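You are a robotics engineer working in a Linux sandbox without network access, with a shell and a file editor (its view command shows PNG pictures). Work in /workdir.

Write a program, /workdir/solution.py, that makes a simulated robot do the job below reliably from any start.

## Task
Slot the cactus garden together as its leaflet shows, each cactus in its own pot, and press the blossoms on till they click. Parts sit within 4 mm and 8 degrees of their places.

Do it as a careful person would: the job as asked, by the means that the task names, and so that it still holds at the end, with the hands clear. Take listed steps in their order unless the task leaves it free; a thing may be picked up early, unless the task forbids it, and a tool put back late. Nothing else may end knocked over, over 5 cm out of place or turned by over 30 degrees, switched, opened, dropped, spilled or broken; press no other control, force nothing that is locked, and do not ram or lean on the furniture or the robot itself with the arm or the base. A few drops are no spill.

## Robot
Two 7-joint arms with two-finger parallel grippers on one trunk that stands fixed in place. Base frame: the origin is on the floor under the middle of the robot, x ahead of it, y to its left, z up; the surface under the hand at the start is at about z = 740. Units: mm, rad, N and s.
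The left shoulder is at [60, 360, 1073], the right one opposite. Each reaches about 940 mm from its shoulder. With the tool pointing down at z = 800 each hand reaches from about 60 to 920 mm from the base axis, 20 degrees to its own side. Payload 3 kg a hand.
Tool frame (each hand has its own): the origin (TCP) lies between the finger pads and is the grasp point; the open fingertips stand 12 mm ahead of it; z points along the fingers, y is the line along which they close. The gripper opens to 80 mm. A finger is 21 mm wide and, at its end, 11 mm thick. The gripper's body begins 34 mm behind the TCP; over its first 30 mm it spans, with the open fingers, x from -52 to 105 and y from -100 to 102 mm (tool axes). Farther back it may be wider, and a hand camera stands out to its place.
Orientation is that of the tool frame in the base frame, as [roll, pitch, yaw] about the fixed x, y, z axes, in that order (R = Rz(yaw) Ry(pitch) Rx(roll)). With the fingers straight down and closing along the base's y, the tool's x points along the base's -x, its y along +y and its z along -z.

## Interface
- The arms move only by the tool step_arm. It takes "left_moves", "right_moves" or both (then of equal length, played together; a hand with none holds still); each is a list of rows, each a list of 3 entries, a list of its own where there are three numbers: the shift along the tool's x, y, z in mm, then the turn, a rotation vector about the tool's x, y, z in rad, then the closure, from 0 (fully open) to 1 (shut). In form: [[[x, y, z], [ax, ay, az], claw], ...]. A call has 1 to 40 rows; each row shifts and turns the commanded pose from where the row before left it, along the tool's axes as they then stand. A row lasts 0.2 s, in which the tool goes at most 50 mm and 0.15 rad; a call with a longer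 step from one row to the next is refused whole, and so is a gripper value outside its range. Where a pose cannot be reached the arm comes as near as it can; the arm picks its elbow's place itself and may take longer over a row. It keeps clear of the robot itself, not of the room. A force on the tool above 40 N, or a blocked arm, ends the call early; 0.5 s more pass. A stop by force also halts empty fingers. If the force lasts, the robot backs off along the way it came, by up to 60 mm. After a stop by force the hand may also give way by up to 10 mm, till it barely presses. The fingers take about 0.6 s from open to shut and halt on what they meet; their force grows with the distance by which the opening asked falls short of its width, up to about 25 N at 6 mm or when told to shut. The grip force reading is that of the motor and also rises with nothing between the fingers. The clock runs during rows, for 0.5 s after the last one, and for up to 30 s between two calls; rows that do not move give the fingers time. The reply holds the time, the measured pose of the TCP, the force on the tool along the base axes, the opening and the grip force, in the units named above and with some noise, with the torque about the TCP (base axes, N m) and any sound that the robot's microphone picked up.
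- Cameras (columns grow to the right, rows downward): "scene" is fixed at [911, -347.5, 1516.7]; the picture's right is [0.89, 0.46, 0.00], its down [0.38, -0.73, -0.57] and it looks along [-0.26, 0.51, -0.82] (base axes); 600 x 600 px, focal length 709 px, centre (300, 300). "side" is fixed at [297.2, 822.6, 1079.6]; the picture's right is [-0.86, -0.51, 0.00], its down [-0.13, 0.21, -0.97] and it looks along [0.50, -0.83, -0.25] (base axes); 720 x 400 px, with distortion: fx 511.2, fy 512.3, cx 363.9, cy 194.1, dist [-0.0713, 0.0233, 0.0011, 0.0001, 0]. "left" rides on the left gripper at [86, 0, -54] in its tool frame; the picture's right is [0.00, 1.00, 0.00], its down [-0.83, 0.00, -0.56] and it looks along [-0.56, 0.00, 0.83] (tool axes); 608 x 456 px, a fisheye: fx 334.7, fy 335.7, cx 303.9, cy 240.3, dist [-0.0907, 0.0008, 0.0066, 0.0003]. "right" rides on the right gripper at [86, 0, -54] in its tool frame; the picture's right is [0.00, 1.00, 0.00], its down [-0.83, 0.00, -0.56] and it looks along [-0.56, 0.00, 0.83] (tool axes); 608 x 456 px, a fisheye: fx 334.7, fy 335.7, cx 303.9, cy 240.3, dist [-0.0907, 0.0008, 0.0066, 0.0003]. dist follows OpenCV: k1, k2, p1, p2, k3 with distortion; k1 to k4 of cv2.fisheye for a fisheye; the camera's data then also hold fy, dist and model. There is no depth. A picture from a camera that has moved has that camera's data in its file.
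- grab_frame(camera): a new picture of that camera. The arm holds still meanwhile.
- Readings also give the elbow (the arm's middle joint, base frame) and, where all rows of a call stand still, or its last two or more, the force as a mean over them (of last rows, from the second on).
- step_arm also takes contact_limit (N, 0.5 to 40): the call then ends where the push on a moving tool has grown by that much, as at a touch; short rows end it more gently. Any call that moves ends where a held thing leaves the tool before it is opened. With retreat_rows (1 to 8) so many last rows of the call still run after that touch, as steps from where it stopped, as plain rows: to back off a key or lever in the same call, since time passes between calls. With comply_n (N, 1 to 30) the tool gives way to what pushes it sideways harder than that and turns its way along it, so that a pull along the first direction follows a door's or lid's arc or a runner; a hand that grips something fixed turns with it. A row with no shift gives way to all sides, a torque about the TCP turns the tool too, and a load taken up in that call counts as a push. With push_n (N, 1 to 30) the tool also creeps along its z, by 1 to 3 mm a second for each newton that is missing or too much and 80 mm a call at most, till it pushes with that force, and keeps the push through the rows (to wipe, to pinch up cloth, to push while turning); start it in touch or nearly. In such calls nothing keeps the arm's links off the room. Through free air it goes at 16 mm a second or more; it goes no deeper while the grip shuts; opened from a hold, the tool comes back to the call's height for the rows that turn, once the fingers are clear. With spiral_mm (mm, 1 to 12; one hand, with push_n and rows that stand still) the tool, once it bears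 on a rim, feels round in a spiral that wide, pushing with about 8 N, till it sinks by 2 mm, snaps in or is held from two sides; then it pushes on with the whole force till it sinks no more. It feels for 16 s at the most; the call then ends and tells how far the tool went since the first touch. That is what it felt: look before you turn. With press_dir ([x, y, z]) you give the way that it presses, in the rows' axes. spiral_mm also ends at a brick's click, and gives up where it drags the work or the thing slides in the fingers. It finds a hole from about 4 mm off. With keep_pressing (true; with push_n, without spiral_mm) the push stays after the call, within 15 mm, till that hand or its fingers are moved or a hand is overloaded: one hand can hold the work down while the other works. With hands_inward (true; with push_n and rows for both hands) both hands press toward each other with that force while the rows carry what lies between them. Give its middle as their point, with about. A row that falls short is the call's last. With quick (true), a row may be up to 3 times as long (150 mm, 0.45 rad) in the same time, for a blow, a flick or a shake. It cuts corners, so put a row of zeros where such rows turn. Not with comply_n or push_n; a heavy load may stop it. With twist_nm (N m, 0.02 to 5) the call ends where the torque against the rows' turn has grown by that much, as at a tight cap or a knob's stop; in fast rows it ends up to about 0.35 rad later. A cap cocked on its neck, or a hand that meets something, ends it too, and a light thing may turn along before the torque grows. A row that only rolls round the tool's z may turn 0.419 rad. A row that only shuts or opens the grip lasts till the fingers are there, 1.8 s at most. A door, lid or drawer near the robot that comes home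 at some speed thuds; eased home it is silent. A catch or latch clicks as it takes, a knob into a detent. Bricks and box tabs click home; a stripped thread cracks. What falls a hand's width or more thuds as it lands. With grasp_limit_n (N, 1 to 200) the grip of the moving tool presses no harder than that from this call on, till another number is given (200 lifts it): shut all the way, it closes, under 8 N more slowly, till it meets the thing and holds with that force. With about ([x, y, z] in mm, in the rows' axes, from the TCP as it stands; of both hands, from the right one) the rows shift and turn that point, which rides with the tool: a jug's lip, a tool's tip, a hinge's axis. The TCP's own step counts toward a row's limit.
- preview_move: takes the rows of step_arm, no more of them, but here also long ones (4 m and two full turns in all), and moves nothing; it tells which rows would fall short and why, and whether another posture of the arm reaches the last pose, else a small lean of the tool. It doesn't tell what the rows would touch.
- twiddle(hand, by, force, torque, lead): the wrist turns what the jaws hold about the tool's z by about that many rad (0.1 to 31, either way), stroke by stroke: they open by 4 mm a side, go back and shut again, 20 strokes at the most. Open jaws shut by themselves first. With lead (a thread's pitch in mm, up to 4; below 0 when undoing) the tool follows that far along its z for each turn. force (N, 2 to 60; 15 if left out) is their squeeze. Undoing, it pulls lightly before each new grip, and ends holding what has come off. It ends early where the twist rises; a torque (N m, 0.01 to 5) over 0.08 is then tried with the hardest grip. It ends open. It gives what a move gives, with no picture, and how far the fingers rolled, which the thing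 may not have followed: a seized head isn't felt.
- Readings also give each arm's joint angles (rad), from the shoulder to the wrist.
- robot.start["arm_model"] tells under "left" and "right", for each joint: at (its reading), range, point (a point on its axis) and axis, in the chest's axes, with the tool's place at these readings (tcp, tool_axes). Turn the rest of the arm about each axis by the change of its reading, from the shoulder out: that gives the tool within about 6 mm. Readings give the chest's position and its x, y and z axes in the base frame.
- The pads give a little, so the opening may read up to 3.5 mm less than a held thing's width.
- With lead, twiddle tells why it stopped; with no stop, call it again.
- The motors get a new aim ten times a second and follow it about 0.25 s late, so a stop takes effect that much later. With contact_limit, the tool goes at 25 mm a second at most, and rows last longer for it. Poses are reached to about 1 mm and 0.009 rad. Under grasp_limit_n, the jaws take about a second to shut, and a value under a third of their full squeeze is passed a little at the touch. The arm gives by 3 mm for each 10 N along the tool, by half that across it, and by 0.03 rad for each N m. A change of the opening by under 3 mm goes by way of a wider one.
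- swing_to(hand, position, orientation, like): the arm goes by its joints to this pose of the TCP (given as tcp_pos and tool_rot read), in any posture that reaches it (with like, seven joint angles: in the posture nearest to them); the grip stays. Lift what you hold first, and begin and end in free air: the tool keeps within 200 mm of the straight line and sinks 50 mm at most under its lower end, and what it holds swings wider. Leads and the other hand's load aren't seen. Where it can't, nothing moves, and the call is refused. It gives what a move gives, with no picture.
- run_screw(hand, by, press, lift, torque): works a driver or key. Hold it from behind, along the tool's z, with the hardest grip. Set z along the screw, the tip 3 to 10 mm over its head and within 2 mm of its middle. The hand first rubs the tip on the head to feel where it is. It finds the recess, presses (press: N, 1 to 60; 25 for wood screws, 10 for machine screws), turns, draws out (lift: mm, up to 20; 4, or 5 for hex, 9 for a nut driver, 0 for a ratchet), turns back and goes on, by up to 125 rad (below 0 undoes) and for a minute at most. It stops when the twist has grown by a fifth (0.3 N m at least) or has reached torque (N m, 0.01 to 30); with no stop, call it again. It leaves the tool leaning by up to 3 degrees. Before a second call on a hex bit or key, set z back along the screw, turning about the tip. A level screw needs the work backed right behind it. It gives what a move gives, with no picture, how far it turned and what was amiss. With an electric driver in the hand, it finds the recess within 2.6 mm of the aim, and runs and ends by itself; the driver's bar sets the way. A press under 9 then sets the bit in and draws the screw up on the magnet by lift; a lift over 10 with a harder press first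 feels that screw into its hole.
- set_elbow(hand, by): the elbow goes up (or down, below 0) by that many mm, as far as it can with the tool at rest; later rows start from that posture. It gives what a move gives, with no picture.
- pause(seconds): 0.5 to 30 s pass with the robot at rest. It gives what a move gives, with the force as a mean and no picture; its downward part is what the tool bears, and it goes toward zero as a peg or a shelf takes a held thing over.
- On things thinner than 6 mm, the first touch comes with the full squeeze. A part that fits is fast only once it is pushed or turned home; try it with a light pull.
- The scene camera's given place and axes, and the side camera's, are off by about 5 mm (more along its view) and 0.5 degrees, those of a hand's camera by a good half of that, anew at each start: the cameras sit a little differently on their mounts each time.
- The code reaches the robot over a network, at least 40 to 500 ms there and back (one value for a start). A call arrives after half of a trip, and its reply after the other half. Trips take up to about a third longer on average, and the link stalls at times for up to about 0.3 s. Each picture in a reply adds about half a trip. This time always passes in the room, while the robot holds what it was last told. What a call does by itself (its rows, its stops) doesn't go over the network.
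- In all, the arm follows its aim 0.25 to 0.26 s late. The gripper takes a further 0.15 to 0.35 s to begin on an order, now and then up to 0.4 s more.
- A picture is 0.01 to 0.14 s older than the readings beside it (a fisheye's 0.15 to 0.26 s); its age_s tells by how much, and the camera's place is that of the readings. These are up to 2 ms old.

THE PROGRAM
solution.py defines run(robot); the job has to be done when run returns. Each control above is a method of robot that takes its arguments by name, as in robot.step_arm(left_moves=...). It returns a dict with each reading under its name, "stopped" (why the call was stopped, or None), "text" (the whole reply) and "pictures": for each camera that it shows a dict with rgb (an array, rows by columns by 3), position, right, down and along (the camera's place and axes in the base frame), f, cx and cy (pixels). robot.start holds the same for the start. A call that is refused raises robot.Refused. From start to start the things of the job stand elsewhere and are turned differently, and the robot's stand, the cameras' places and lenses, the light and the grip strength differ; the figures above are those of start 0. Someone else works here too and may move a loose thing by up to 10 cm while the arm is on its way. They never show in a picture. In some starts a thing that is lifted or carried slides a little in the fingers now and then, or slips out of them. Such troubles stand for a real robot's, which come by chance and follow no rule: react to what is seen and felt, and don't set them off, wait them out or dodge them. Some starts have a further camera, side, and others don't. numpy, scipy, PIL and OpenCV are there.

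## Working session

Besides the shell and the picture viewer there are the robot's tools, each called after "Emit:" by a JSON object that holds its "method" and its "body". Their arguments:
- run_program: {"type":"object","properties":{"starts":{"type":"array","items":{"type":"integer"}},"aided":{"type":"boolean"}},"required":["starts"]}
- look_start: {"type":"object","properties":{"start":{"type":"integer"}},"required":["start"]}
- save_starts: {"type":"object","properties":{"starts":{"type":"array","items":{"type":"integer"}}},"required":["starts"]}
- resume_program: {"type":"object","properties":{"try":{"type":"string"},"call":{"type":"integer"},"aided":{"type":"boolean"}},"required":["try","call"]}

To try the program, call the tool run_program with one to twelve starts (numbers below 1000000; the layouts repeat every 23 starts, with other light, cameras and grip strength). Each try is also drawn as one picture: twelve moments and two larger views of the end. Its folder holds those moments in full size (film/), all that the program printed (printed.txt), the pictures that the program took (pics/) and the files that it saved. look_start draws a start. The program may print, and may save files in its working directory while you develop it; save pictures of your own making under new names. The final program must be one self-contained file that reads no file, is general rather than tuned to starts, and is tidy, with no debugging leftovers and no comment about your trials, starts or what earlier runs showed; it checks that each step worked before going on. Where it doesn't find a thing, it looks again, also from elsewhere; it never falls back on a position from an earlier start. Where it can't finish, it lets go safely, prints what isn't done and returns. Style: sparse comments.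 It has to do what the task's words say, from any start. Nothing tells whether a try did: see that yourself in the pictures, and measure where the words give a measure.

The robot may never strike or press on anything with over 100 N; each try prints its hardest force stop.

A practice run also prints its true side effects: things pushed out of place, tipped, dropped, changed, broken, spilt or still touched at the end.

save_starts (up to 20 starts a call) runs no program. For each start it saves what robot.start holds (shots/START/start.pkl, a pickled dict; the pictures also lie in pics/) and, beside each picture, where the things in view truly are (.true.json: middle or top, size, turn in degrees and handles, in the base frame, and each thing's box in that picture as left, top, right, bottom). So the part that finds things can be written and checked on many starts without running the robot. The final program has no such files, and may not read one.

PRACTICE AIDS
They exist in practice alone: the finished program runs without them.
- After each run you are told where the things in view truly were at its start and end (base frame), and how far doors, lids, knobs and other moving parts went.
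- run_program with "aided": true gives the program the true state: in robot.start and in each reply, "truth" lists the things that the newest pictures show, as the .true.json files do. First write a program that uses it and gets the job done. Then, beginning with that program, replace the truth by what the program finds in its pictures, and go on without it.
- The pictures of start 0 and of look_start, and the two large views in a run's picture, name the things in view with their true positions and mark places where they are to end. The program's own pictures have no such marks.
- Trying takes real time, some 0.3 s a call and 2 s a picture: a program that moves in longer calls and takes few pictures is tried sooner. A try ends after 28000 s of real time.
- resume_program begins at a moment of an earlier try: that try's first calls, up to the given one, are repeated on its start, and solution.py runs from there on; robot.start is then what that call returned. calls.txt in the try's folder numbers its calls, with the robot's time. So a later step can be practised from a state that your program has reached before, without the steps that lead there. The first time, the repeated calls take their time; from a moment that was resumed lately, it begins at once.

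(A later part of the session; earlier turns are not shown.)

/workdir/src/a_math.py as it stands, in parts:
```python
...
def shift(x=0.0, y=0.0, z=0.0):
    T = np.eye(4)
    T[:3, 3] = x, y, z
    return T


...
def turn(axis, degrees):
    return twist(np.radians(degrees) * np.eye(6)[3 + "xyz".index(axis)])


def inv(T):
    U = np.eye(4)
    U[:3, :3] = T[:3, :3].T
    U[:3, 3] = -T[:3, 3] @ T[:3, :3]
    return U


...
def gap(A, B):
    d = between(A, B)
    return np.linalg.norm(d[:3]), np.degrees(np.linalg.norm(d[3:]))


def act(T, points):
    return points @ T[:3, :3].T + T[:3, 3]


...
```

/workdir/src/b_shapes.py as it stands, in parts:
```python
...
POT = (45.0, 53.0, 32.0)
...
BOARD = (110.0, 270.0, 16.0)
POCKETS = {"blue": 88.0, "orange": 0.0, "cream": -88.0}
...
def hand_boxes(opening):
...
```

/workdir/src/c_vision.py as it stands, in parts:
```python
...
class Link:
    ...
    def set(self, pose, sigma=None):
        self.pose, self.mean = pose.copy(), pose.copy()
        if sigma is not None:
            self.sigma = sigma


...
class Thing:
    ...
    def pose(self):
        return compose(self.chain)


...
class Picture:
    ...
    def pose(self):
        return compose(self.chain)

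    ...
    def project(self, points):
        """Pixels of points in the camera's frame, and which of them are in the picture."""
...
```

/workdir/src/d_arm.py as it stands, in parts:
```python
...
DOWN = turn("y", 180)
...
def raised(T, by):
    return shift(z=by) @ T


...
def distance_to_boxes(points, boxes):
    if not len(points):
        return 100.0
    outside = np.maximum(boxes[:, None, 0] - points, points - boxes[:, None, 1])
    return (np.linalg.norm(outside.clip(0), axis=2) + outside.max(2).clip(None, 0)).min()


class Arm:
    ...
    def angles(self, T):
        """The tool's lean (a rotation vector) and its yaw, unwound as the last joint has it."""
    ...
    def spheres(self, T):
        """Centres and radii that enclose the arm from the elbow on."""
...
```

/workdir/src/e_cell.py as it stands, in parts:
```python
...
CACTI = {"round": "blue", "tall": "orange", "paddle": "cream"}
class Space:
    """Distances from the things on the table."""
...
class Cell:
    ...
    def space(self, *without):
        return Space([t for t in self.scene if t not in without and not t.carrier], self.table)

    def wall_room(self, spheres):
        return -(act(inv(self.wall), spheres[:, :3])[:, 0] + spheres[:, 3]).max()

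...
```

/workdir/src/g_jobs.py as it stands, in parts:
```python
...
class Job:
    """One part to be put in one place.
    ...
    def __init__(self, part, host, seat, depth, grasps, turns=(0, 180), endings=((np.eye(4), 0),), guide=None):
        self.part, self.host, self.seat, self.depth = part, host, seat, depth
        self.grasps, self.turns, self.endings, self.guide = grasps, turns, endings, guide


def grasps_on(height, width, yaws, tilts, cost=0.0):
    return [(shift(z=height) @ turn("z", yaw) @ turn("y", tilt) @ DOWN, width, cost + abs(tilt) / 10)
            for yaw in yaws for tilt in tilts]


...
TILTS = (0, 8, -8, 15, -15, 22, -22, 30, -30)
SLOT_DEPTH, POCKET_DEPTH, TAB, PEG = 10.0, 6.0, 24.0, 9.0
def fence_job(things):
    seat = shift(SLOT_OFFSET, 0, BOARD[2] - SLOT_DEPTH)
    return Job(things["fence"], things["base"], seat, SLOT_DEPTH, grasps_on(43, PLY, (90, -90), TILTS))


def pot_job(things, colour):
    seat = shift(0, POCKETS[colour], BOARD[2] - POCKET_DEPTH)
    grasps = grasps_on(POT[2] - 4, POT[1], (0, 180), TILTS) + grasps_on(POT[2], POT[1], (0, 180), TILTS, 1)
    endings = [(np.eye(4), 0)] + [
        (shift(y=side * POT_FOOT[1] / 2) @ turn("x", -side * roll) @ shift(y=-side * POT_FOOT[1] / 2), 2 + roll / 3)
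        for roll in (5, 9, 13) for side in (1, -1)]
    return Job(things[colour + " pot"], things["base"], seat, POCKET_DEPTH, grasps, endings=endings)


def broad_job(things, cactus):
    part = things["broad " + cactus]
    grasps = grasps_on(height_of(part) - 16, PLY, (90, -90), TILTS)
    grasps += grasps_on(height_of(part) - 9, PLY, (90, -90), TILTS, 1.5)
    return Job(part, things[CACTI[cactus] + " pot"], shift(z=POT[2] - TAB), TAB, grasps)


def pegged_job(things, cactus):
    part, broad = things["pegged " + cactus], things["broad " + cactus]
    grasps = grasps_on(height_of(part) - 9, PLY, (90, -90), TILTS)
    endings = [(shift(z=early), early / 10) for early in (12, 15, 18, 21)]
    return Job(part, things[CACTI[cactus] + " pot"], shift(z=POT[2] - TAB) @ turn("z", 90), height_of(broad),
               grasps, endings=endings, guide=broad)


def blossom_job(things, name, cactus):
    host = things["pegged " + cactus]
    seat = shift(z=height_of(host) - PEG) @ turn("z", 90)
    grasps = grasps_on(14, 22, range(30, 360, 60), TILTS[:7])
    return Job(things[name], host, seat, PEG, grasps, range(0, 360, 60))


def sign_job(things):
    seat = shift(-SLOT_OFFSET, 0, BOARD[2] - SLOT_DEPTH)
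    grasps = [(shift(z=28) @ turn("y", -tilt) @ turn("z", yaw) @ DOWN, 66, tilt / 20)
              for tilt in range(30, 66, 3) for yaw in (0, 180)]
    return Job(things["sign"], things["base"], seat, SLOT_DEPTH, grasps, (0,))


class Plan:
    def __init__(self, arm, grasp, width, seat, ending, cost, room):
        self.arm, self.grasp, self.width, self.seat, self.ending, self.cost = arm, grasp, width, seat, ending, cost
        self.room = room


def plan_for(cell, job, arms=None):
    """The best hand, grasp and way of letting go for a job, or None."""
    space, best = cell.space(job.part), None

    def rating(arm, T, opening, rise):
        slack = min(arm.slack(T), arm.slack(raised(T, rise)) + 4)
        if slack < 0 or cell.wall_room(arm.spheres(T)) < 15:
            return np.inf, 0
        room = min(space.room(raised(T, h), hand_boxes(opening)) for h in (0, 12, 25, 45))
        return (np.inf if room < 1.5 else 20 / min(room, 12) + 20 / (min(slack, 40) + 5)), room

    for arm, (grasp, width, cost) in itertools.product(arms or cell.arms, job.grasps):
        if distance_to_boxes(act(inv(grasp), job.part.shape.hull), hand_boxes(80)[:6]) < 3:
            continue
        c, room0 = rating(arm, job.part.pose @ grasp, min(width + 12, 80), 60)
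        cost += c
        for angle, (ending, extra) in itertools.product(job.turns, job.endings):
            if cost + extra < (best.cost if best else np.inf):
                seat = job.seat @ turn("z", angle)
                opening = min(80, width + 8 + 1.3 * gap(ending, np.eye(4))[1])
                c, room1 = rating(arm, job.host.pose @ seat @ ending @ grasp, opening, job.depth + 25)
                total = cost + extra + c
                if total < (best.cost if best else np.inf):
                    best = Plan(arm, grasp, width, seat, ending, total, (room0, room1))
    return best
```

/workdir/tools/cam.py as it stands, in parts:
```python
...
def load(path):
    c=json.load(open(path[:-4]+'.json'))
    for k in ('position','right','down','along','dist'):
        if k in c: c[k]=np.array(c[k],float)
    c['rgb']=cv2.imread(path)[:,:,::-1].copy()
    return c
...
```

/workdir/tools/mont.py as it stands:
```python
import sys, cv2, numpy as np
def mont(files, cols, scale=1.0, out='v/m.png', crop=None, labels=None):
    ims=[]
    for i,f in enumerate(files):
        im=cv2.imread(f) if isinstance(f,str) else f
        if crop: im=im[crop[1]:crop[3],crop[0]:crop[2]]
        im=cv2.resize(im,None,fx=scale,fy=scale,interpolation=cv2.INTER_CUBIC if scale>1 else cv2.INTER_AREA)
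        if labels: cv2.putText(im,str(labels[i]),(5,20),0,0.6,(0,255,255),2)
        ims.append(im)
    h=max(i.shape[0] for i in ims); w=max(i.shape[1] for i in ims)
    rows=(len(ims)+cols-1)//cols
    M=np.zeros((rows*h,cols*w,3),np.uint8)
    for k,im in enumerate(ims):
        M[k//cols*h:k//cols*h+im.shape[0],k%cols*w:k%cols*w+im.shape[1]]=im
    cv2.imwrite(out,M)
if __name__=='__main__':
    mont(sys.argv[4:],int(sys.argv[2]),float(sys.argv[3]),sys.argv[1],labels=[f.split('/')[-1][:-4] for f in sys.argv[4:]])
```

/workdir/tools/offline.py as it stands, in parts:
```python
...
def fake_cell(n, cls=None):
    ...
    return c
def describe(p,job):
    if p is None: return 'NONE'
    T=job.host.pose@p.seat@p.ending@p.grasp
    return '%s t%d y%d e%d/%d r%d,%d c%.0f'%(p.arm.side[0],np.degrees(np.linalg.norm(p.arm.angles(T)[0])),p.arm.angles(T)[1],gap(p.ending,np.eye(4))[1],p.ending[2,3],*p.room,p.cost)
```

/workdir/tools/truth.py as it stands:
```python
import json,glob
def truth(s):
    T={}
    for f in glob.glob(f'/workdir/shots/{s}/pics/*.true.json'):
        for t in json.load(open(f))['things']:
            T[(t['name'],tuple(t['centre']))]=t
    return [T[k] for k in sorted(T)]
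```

View /workdir/v/a.png

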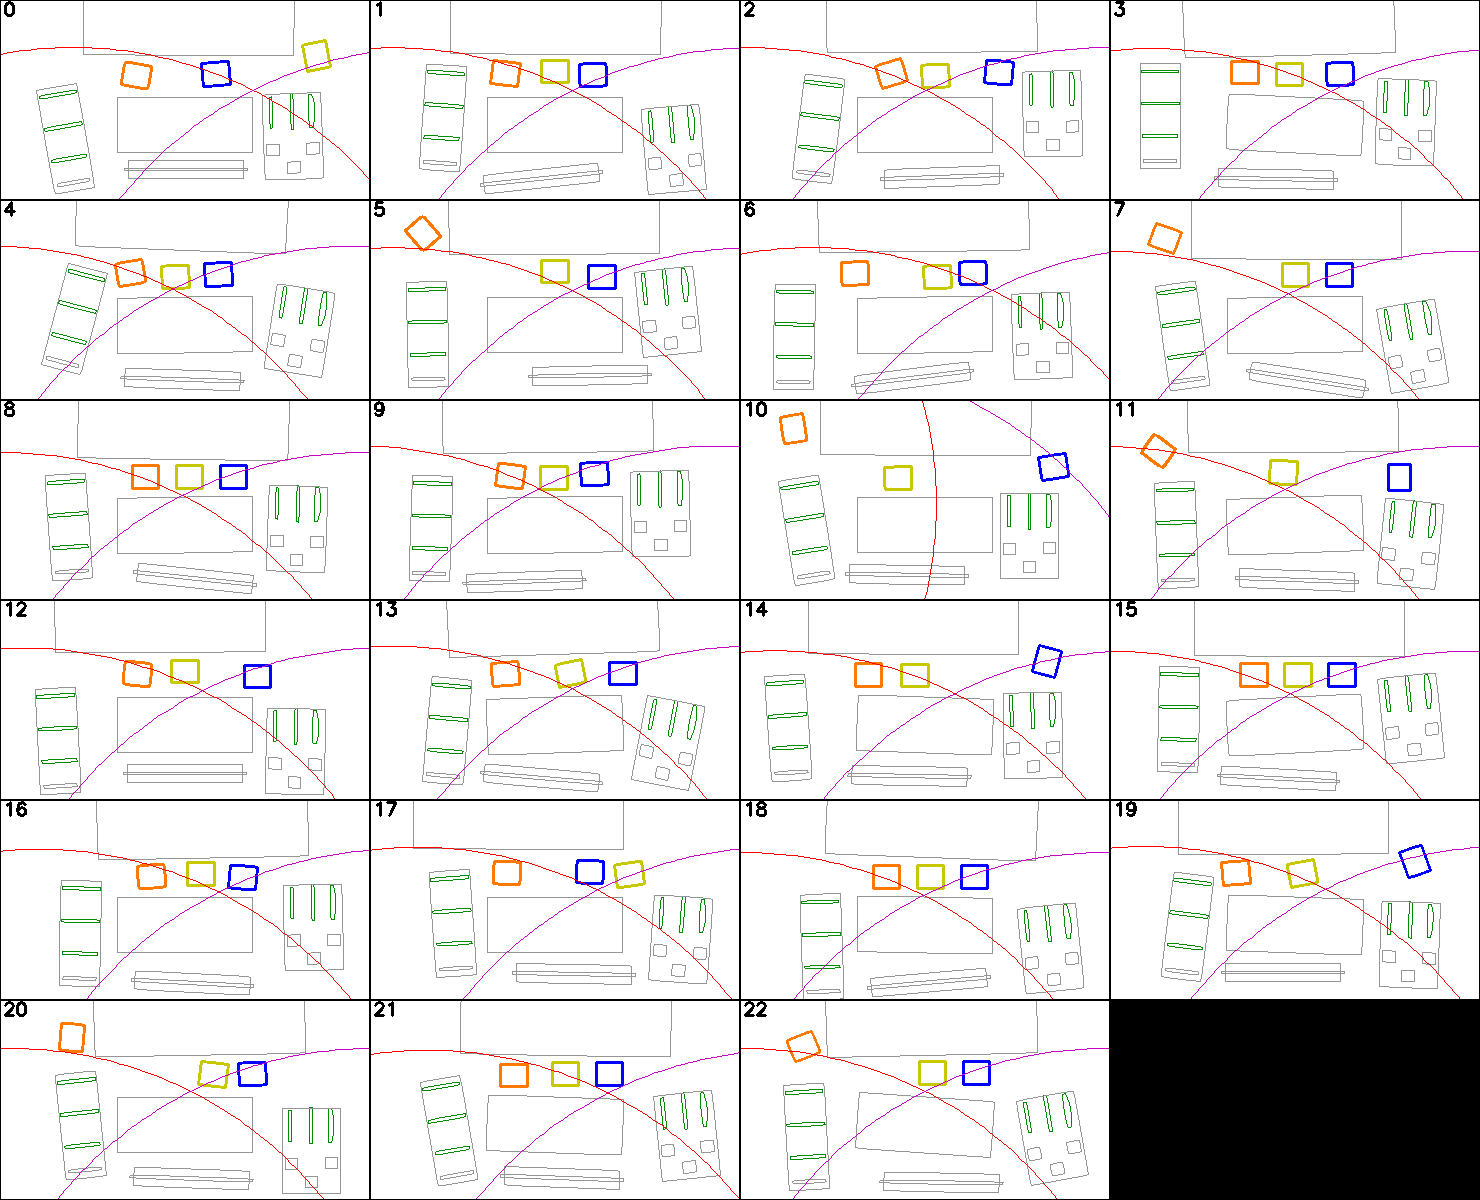

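```bash
cd /workdir && python3 - <<'EOF'
s=open('src/g_jobs.py').read()
a=s.index('class Plan:')
s=s[:a]+'''class Plan:
    def __init__(self, job, arm, grasp, width, seat, ending, cost):
        self.job, self.arm, self.grasp, self.width = job, arm, grasp, width
        self.seat, self.ending, self.cost = seat, ending, cost


def release_opening(width, ending):
    return min(80, width + 8 + 1.3 * gap(ending, np.eye(4))[1])


class Planner:
    """Chooses hand, grasp and way of letting go for one part."""

    def __init__(self, cell, part):
        self.cell, self.part, self.space, self.rated = cell, part, cell.space(part), {}

    def rating(self, arm, T, opening, rise):
        key = (arm.side, np.round(T, 3).tobytes(), opening)
        if key not in self.rated:
            slack, room = min(arm.slack(T), arm.slack(raised(T, rise)) + 4), 0
            if slack > 0 and self.cell.wall_room(arm.spheres(T)) > 15:
                room, boxes = 12, hand_boxes(opening)
                for h in (0, 12, 25, 45):
                    room = min(room, self.space.room(raised(T, h), boxes)) if room > 1.5 else 0
            self.rated[key] = 20 / room + 20 / (min(slack, 40) + 5) - 2 if room > 1.5 else np.inf
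        return self.rated[key]

    def direct(self, job, start=None, limit=np.inf):
        best = Plan(job, None, None, None, None, None, limit)
        start = self.part.pose if start is None else start
        for arm, (grasp, width, cost) in itertools.product(self.cell.arms, job.grasps):
            if cost < best.cost:
                cost += self.rating(arm, start @ grasp, min(width + 11, 80), 60)
            for angle, (ending, extra) in itertools.product(job.turns, job.endings):
                if cost + extra < best.cost:
                    seat = job.seat @ turn("z", angle)
                    total = cost + extra + self.rating(arm, job.host.pose @ seat @ ending @ grasp,
                                                       release_opening(width, ending), job.depth + 25)
                    if total < best.cost:
                        best = Plan(job, arm, grasp, width, seat, ending, total)
        return best if best.arm else None

    def plan(self, job):
        """The plan for the job, or for setting the part down nearer first where that's better."""
        best = self.direct(job)
        around = Space([t for t in self.cell.scene if t not in (self.part, job.host)], -np.inf)
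        for stop in job.stops:
            there = stop.host.pose @ stop.seat
            limit = best.cost - 8 if best else np.inf
            if limit > 0 and around.room(there, self.part.shape.boxes) > 8:
                second = self.direct(job, there, limit)
                first = second and self.direct(stop, limit=limit - second.cost)
                if first:
                    first.cost += second.cost + 8
                    best = first
        return best


'''
s=s.replace('''        self.grasps, self.turns, self.endings, self.guide = grasps, turns, endings, guide
''','''        self.turns, self.endings, self.guide, self.stops = turns, endings, guide, []
        body = hand_boxes(80)[:6]
        self.grasps = [g for g in grasps if distance_to_boxes(act(inv(g[0]), part.shape.hull), body) > 3]
''')
s=s.replace('''    grasps = grasps_on(POT[2] - 4, POT[1], (0, 180), TILTS) + grasps_on(POT[2], POT[1], (0, 180), TILTS, 1)
''','''    grasps = [g for width, yaws in ((POT[1], (0, 180)), (POT[0], (90, -90))) for low, cost in ((4, 0), (-2, 2))
              for g in grasps_on(POT[2] - low, width, yaws, TILTS + (38, -38, 45, -45), cost)]
''')
s=s.replace('''    return Job(things[colour + " pot"], things["base"], seat, POCKET_DEPTH, grasps, endings=endings)
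''','''    job = Job(things[colour + " pot"], things["base"], seat, POCKET_DEPTH, grasps, endings=endings)
    spots = [shift(x, y, BOARD[2]) for x in (-8, -24) for y in (44, -44)]
    spots += [shift(96, y) for y in range(-120, 121, 30)]
    job.stops = [Job(job.part, job.host, spot @ turn("z", a), 0, grasps) for spot in spots for a in (0, 90)]
    return job
''')
s=s.replace("grasps = grasps_on(14, 22, range(30, 360, 60), TILTS[:7])","grasps = grasps_on(16, 22, range(30, 360, 60), TILTS) + grasps_on(16, 25, range(0, 360, 60), TILTS, 2)")
s=s.replace("for tilt in range(30, 66, 3)","for tilt in range(30, 66, 2)")
open('src/g_jobs.py','w').write(s)
s=open('tools/offline.py').read()
s=s[:s.index('def describe')]+'''def describe(p,c):
    if p is None: return 'NONE'
    job=p.job
    T=job.host.pose@p.seat@p.ending@p.grasp; sp=c.space(job.part)
    r0=min(sp.room(raised(job.part.pose@p.grasp,h),hand_boxes(min(80,p.width+11))) for h in (0,12,25,45)); r1=min(sp.room(raised(T,h),hand_boxes(release_opening(p.width,p.ending))) for h in (0,12,25,45))
    return '%s w%d t%d y%d e%d/%d r%d,%d c%.0f'%(p.arm.side[0],p.width,np.degrees(np.linalg.norm(p.arm.angles(T)[0])),p.arm.angles(T)[1],gap(p.ending,np.eye(4))[1],p.ending[2,3],r0,r1,p.cost)+(' @%s'%job.seat[:3,3].astype(int) if job.depth==0 else '')
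'''
open('tools/offline.py','w').write(s)
EOF
cat > /tmp/t5.py <<'EOF'
exec(open('/workdir/tools/offline.py').read())
def log(*a): pass
for n in map(int,sys.argv[1:]):
    c=fake_cell(n); th=c.things; t0=time.time()
    groups=[[fence_job(th)],[pot_job(th,x) for x in ('blue','cream','orange')],[broad_job(th,x) for x in ('tall','paddle','round')],[pegged_job(th,x) for x in ('tall','paddle','round')],[blossom_job(th,'blossom %d'%i,x) for i,x in enumerate(CACTI)],[sign_job(th)]]
    out=[]
    for g in groups:
        while g:
            ps=[(Planner(c,j.part).plan(j),j) for j in g]
            ps=[(p.cost+(15 if j.part.name=='orange pot' else 0),i,p,j) for i,(p,j) in enumerate(ps) if p]
            if not ps:
                out.append('NONE '+str([j.part.name for j in g]))
                for j in g: j.part.link.set(j.host.pose@j.seat)
                break
            _,_,p,j=min(ps)
            if p.cost>9 or len(sys.argv)==2: out.append(j.part.name+': '+describe(p,c))
            j.part.link.set(p.job.host.pose@p.seat)
            if p.job is j: g.remove(j)
            if len(out)>12: break
    print(n,'%.0fs'%(time.time()-t0),' | '.join(out),flush=True)
EOF
export OMP_NUM_THREADS=1 OPENBLAS_NUM_THREADS=1; (python3 /tmp/t5.py $(seq 0 11) > /tmp/o1.txt 2>&1 & python3 /tmp/t5.py $(seq 12 22) > /tmp/o2.txt 2>&1; wait); cat /tmp/o1.txt /tmp/o2.txt
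```

```text
0 35s NONE ['cream pot'] | sign: l w66 t53 y-180 e0/0 r4,2 c11
1 38s blue pot: r w53 t7 y0 e0/0 r2,4 c14 | cream pot: l w53 t17 y1 e9/3 r12,9 c9 | NONE ['orange pot'] | sign: l w66 t53 y-179 e0/0 r3,2 c12
2 37s NONE ['blue pot', 'orange pot'] | sign: r w66 t53 y180 e0/0 r4,2 c12
3 23s NONE ['blue pot'] | sign: l w66 t53 y-183 e0/0 r4,2 c13
4 26s cream pot: r w53 t14 y1 e0/0 r5,4 c9 | NONE ['orange pot'] | sign: r w66 t53 y181 e0/0 r4,2 c11
5 28s NONE ['blue pot', 'orange pot'] | sign: l w66 t51 y-180 e0/0 r4,2 c11
6 29s NONE ['blue pot', 'cream pot'] | sign: l w66 t53 y-179 e0/0 r4,2 c14
7 29s cream pot: r w53 t17 y2 e9/3 r7,4 c12 | NONE ['orange pot'] | sign: l w66 t53 y-179 e0/0 r4,2 c12
8 26s cream pot: r w53 t15 y1 e4/2 r4,9 c11 | NONE ['blue pot'] | sign: r w66 t53 y181 e0/0 r4,2 c12
9 23s NONE ['blue pot'] | sign: r w66 t51 y181 e0/0 r3,2 c12
10 36s cream pot: r w53 t12 y45 e9/3 r8,5 c10 | NONE ['blue pot'] | NONE ['sign']
11 31s cream pot: l w53 t17 y3 e9/3 r8,9 c11 | NONE ['blue pot', 'orange pot'] | sign: r w66 t51 y182 e0/0 r3,2 c12
12 19s cream pot: l w53 t19 y1 e13/5 r12,6 c12 | sign: r w66 t53 y180 e0/0 r4,2 c12
13 41s blue pot: r w53 t15 y1 e13/5 r15,7 c10 | NONE ['cream pot', 'orange pot'] | sign: r w66 t53 y182 e0/0 r4,2 c13
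14 25s cream pot: l w53 t12 y-1 e9/3 r10,8 c10 | blue pot: r w45 t7 y178 e0/0 r4,14 c14 @[-24  44  16] | sign: l w66 t53 y-181 e0/0 r4,2 c12
15 21s NONE ['blue pot'] | sign: r w66 t53 y183 e0/0 r4,2 c13
16 36s orange pot: l w53 t0 y0 e0/0 r1,8 c11 | NONE ['blue pot'] | sign: r w66 t53 y180 e0/0 r4,2 c13
17 40s blue pot: l w53 t19 y-1 e13/5 r9,6 c12 | NONE ['orange pot'] | sign: l w66 t53 y-180 e0/0 r3,2 c12
18 22s blue pot: r w53 t15 y179 e13/5 r13,3 c14 | sign: l w66 t53 y-181 e0/0 r4,2 c12
19 59s cream pot: l w53 t12 y-1 e9/3 r4,8 c12 | blue pot: r w45 t21 y178 e0/0 r8,13 c24 @[-24  44  16] | blue pot: l w53 t12 y-2 e13/5 r6,7 c11 | NONE ['orange pot'] | sign: l w66 t51 y-182 e0/0 r3,2 c12
20 32s NONE ['orange pot'] | sign: l w66 t53 y-179 e0/0 r4,2 c12
21 21s blue pot: l w53 t19 y-3 e13/5 r6,6 c15 | sign: l w66 t53 y-182 e0/0 r4,2 c12
22 20s NONE ['orange pot'] | sign: r w66 t53 y175 e0/0 r4,2 c12
```

```bash
cd /workdir && cat > /tmp/t7.py <<'EOF'
exec(open('/workdir/tools/offline.py').read())
def log(*a): pass
opts=sorted([(abs(r)+abs(y)*0.6,r,y) for r in (0,5,-5,10,-10,15,-15,20,-20) for y in (0,8,-8,16,-16,24,-24)])
for n in map(int,sys.argv[1:]):
    c=fake_cell(n); th=c.things
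    out=[]
    for col in POCKETS:
        res=[]
        for fence in (0,1):
            old=th['fence'].pose
            if fence: th['fence'].link.set(th['base'].pose@fence_job(th).seat)
            pot=th[col+' pot']; sp=c.space(pot); found=None
            for m,r,y in opts:
                best=None
                for arm in c.arms:
                  for yaw in (0,90,180,270):
                    w=(53,45)[yaw%180//90]; w=min(80,w+10+abs(r)*.3+abs(y)*.4)
                    for tilt in (0,8,-8,15,-15,22,-22,30,-30,38,-38):
                      for h in (29,35):
                        T=pot.pose@shift(z=h)@turn('z',yaw+y)@turn('x',r)@turn('y',tilt)@DOWN
                        if arm.slack(T)<2 or c.wall_room(arm.spheres(T))<15: continue
                        room=sp.room(T,hand_boxes(w))
                        if room>3.5: room=min(room,sp.room(raised(T,25),hand_boxes(w)))
                        if room>3.5 and (best is None or room-abs(tilt)/10>best[0]): best=(room-abs(tilt)/10,'r%d y%d (%s%d t%d h%d %d)'%(r,y,arm.side[0],yaw,tilt,h,room))
                if best: found=best[1] if m else 'ok'; break
            res.append(found); th['fence'].link.set(old)
        if res!=['ok','ok']: out.append('%s %s / %s'%(col,*res))
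    print(n,' | '.join(out),flush=True)
EOF
export OMP_NUM_THREADS=1 OPENBLAS_NUM_THREADS=1; (python3 /tmp/t7.py $(seq 0 11) > /tmp/o1.txt 2>&1 & python3 /tmp/t7.py $(seq 12 22) > /tmp/o2.txt 2>&1; wait); cat /tmp/o1.txt /tmp/o2.txt
```

```text
0 
1 orange r0 y-24 (l0 t0 h35 4) / r10 y24 (l0 t-15 h35 5) | cream r-20 y0 (r90 t-8 h35 4) / None
2 blue r-20 y0 (r90 t22 h35 3) / r-15 y24 (r90 t8 h35 4) | orange ok / r-15 y-24 (l0 t0 h35 3)
3 blue r0 y24 (r0 t-15 h35 11) / r15 y24 (r0 t-15 h35 4)
4 orange r15 y-8 (l270 t22 h35 3) / None
5 blue r-15 y24 (r0 t-8 h35 6) / None | orange r0 y8 (l0 t-15 h35 5) / r0 y8 (l0 t-15 h35 5)
6 blue r15 y0 (l270 t0 h35 6) / r20 y8 (r0 t-15 h35 4) | cream r-20 y0 (l0 t0 h35 6) / r-20 y0 (l0 t0 h35 6)
7 orange r-10 y-8 (l0 t-22 h35 4) / r-10 y-8 (l0 t-22 h35 4)
8 blue r0 y16 (r0 t-8 h35 9) / r5 y8 (r0 t0 h35 5)
9 blue r0 y16 (r0 t0 h35 3) / None
10 blue r0 y8 (r180 t0 h35 4) / r0 y8 (r180 t0 h35 4)
11 blue r0 y-16 (r270 t-8 h35 6) / r0 y-16 (r270 t-8 h35 6) | orange r0 y24 (l0 t8 h35 10) / r0 y24 (l0 t8 h35 10)
12 
13 orange r0 y-16 (l0 t0 h29 7) / r0 y-16 (l0 t0 h35 7) | cream ok / r0 y-8 (l0 t-15 h35 9)
14 
15 blue r0 y24 (r0 t-8 h35 8) / r10 y24 (r0 t-8 h35 5)
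16 blue r0 y16 (r0 t-8 h35 5) / r10 y24 (r0 t-8 h35 4) | orange r-5 y0 (l180 t22 h29 4) / r5 y0 (l0 t0 h29 5)
17 blue r-15 y0 (r90 t-8 h35 6) / r-15 y0 (l0 t-8 h35 4) | orange r0 y-24 (l0 t0 h29 7) / r20 y16 (l0 t-15 h35 3)
18 
19 orange r5 y-24 (l0 t0 h29 4) / None
20 orange None / None
21 
22 orange None / None
```

```bash
cd /workdir && cat > /tmp/t8.py <<'EOF'
exec(open('/workdir/tools/dev.py').read())
D3=DOWN
cases=[('086',shift(500,-100,935)@D3,24),('090',shift(500,-50,935)@turn('z',90)@D3,24),('094',shift(500,-100,945)@turn('x',70)@turn('z',90)@D3,24),('121',shift(500,-130,965)@turn('z',90)@turn('y',-25)@D3,44)]
ims=[]
for f,T,w in cases:
    d=camtool.load(f'runs/008_start0/pics/{f}_left.png')
    sc=2.2
    im=cv2.resize(np.clip(d['rgb'][:,:,::-1]*1.5,0,255).astype(np.uint8),None,fx=sc,fy=sc,interpolation=cv2.INTER_CUBIC)
    for k,b in enumerate(hand_boxes(w)):
        for ax in range(3):
            o=[i for i in range(3) if i!=ax]
            for i in range(2):
                for j in range(2):
                    P=np.zeros((12,3)); P[:,ax]=np.linspace(b[0,ax],b[1,ax],12); P[:,o[0]]=b[i,o[0]]; P[:,o[1]]=b[j,o[1]]
                    uv=camtool.project(d,act(T,P))
                    cv2.polylines(im,[((uv+.5)*sc-.5).astype(np.int32)],False,(0,255,255) if k<6 else (0,255,0),1)
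    ims.append(im[int(170*sc):,int(140*sc):int(470*sc)])
mont(ims,2,1,'v/a.png')
EOF
python3 /tmp/t8.py
```

```text
(no output)
```

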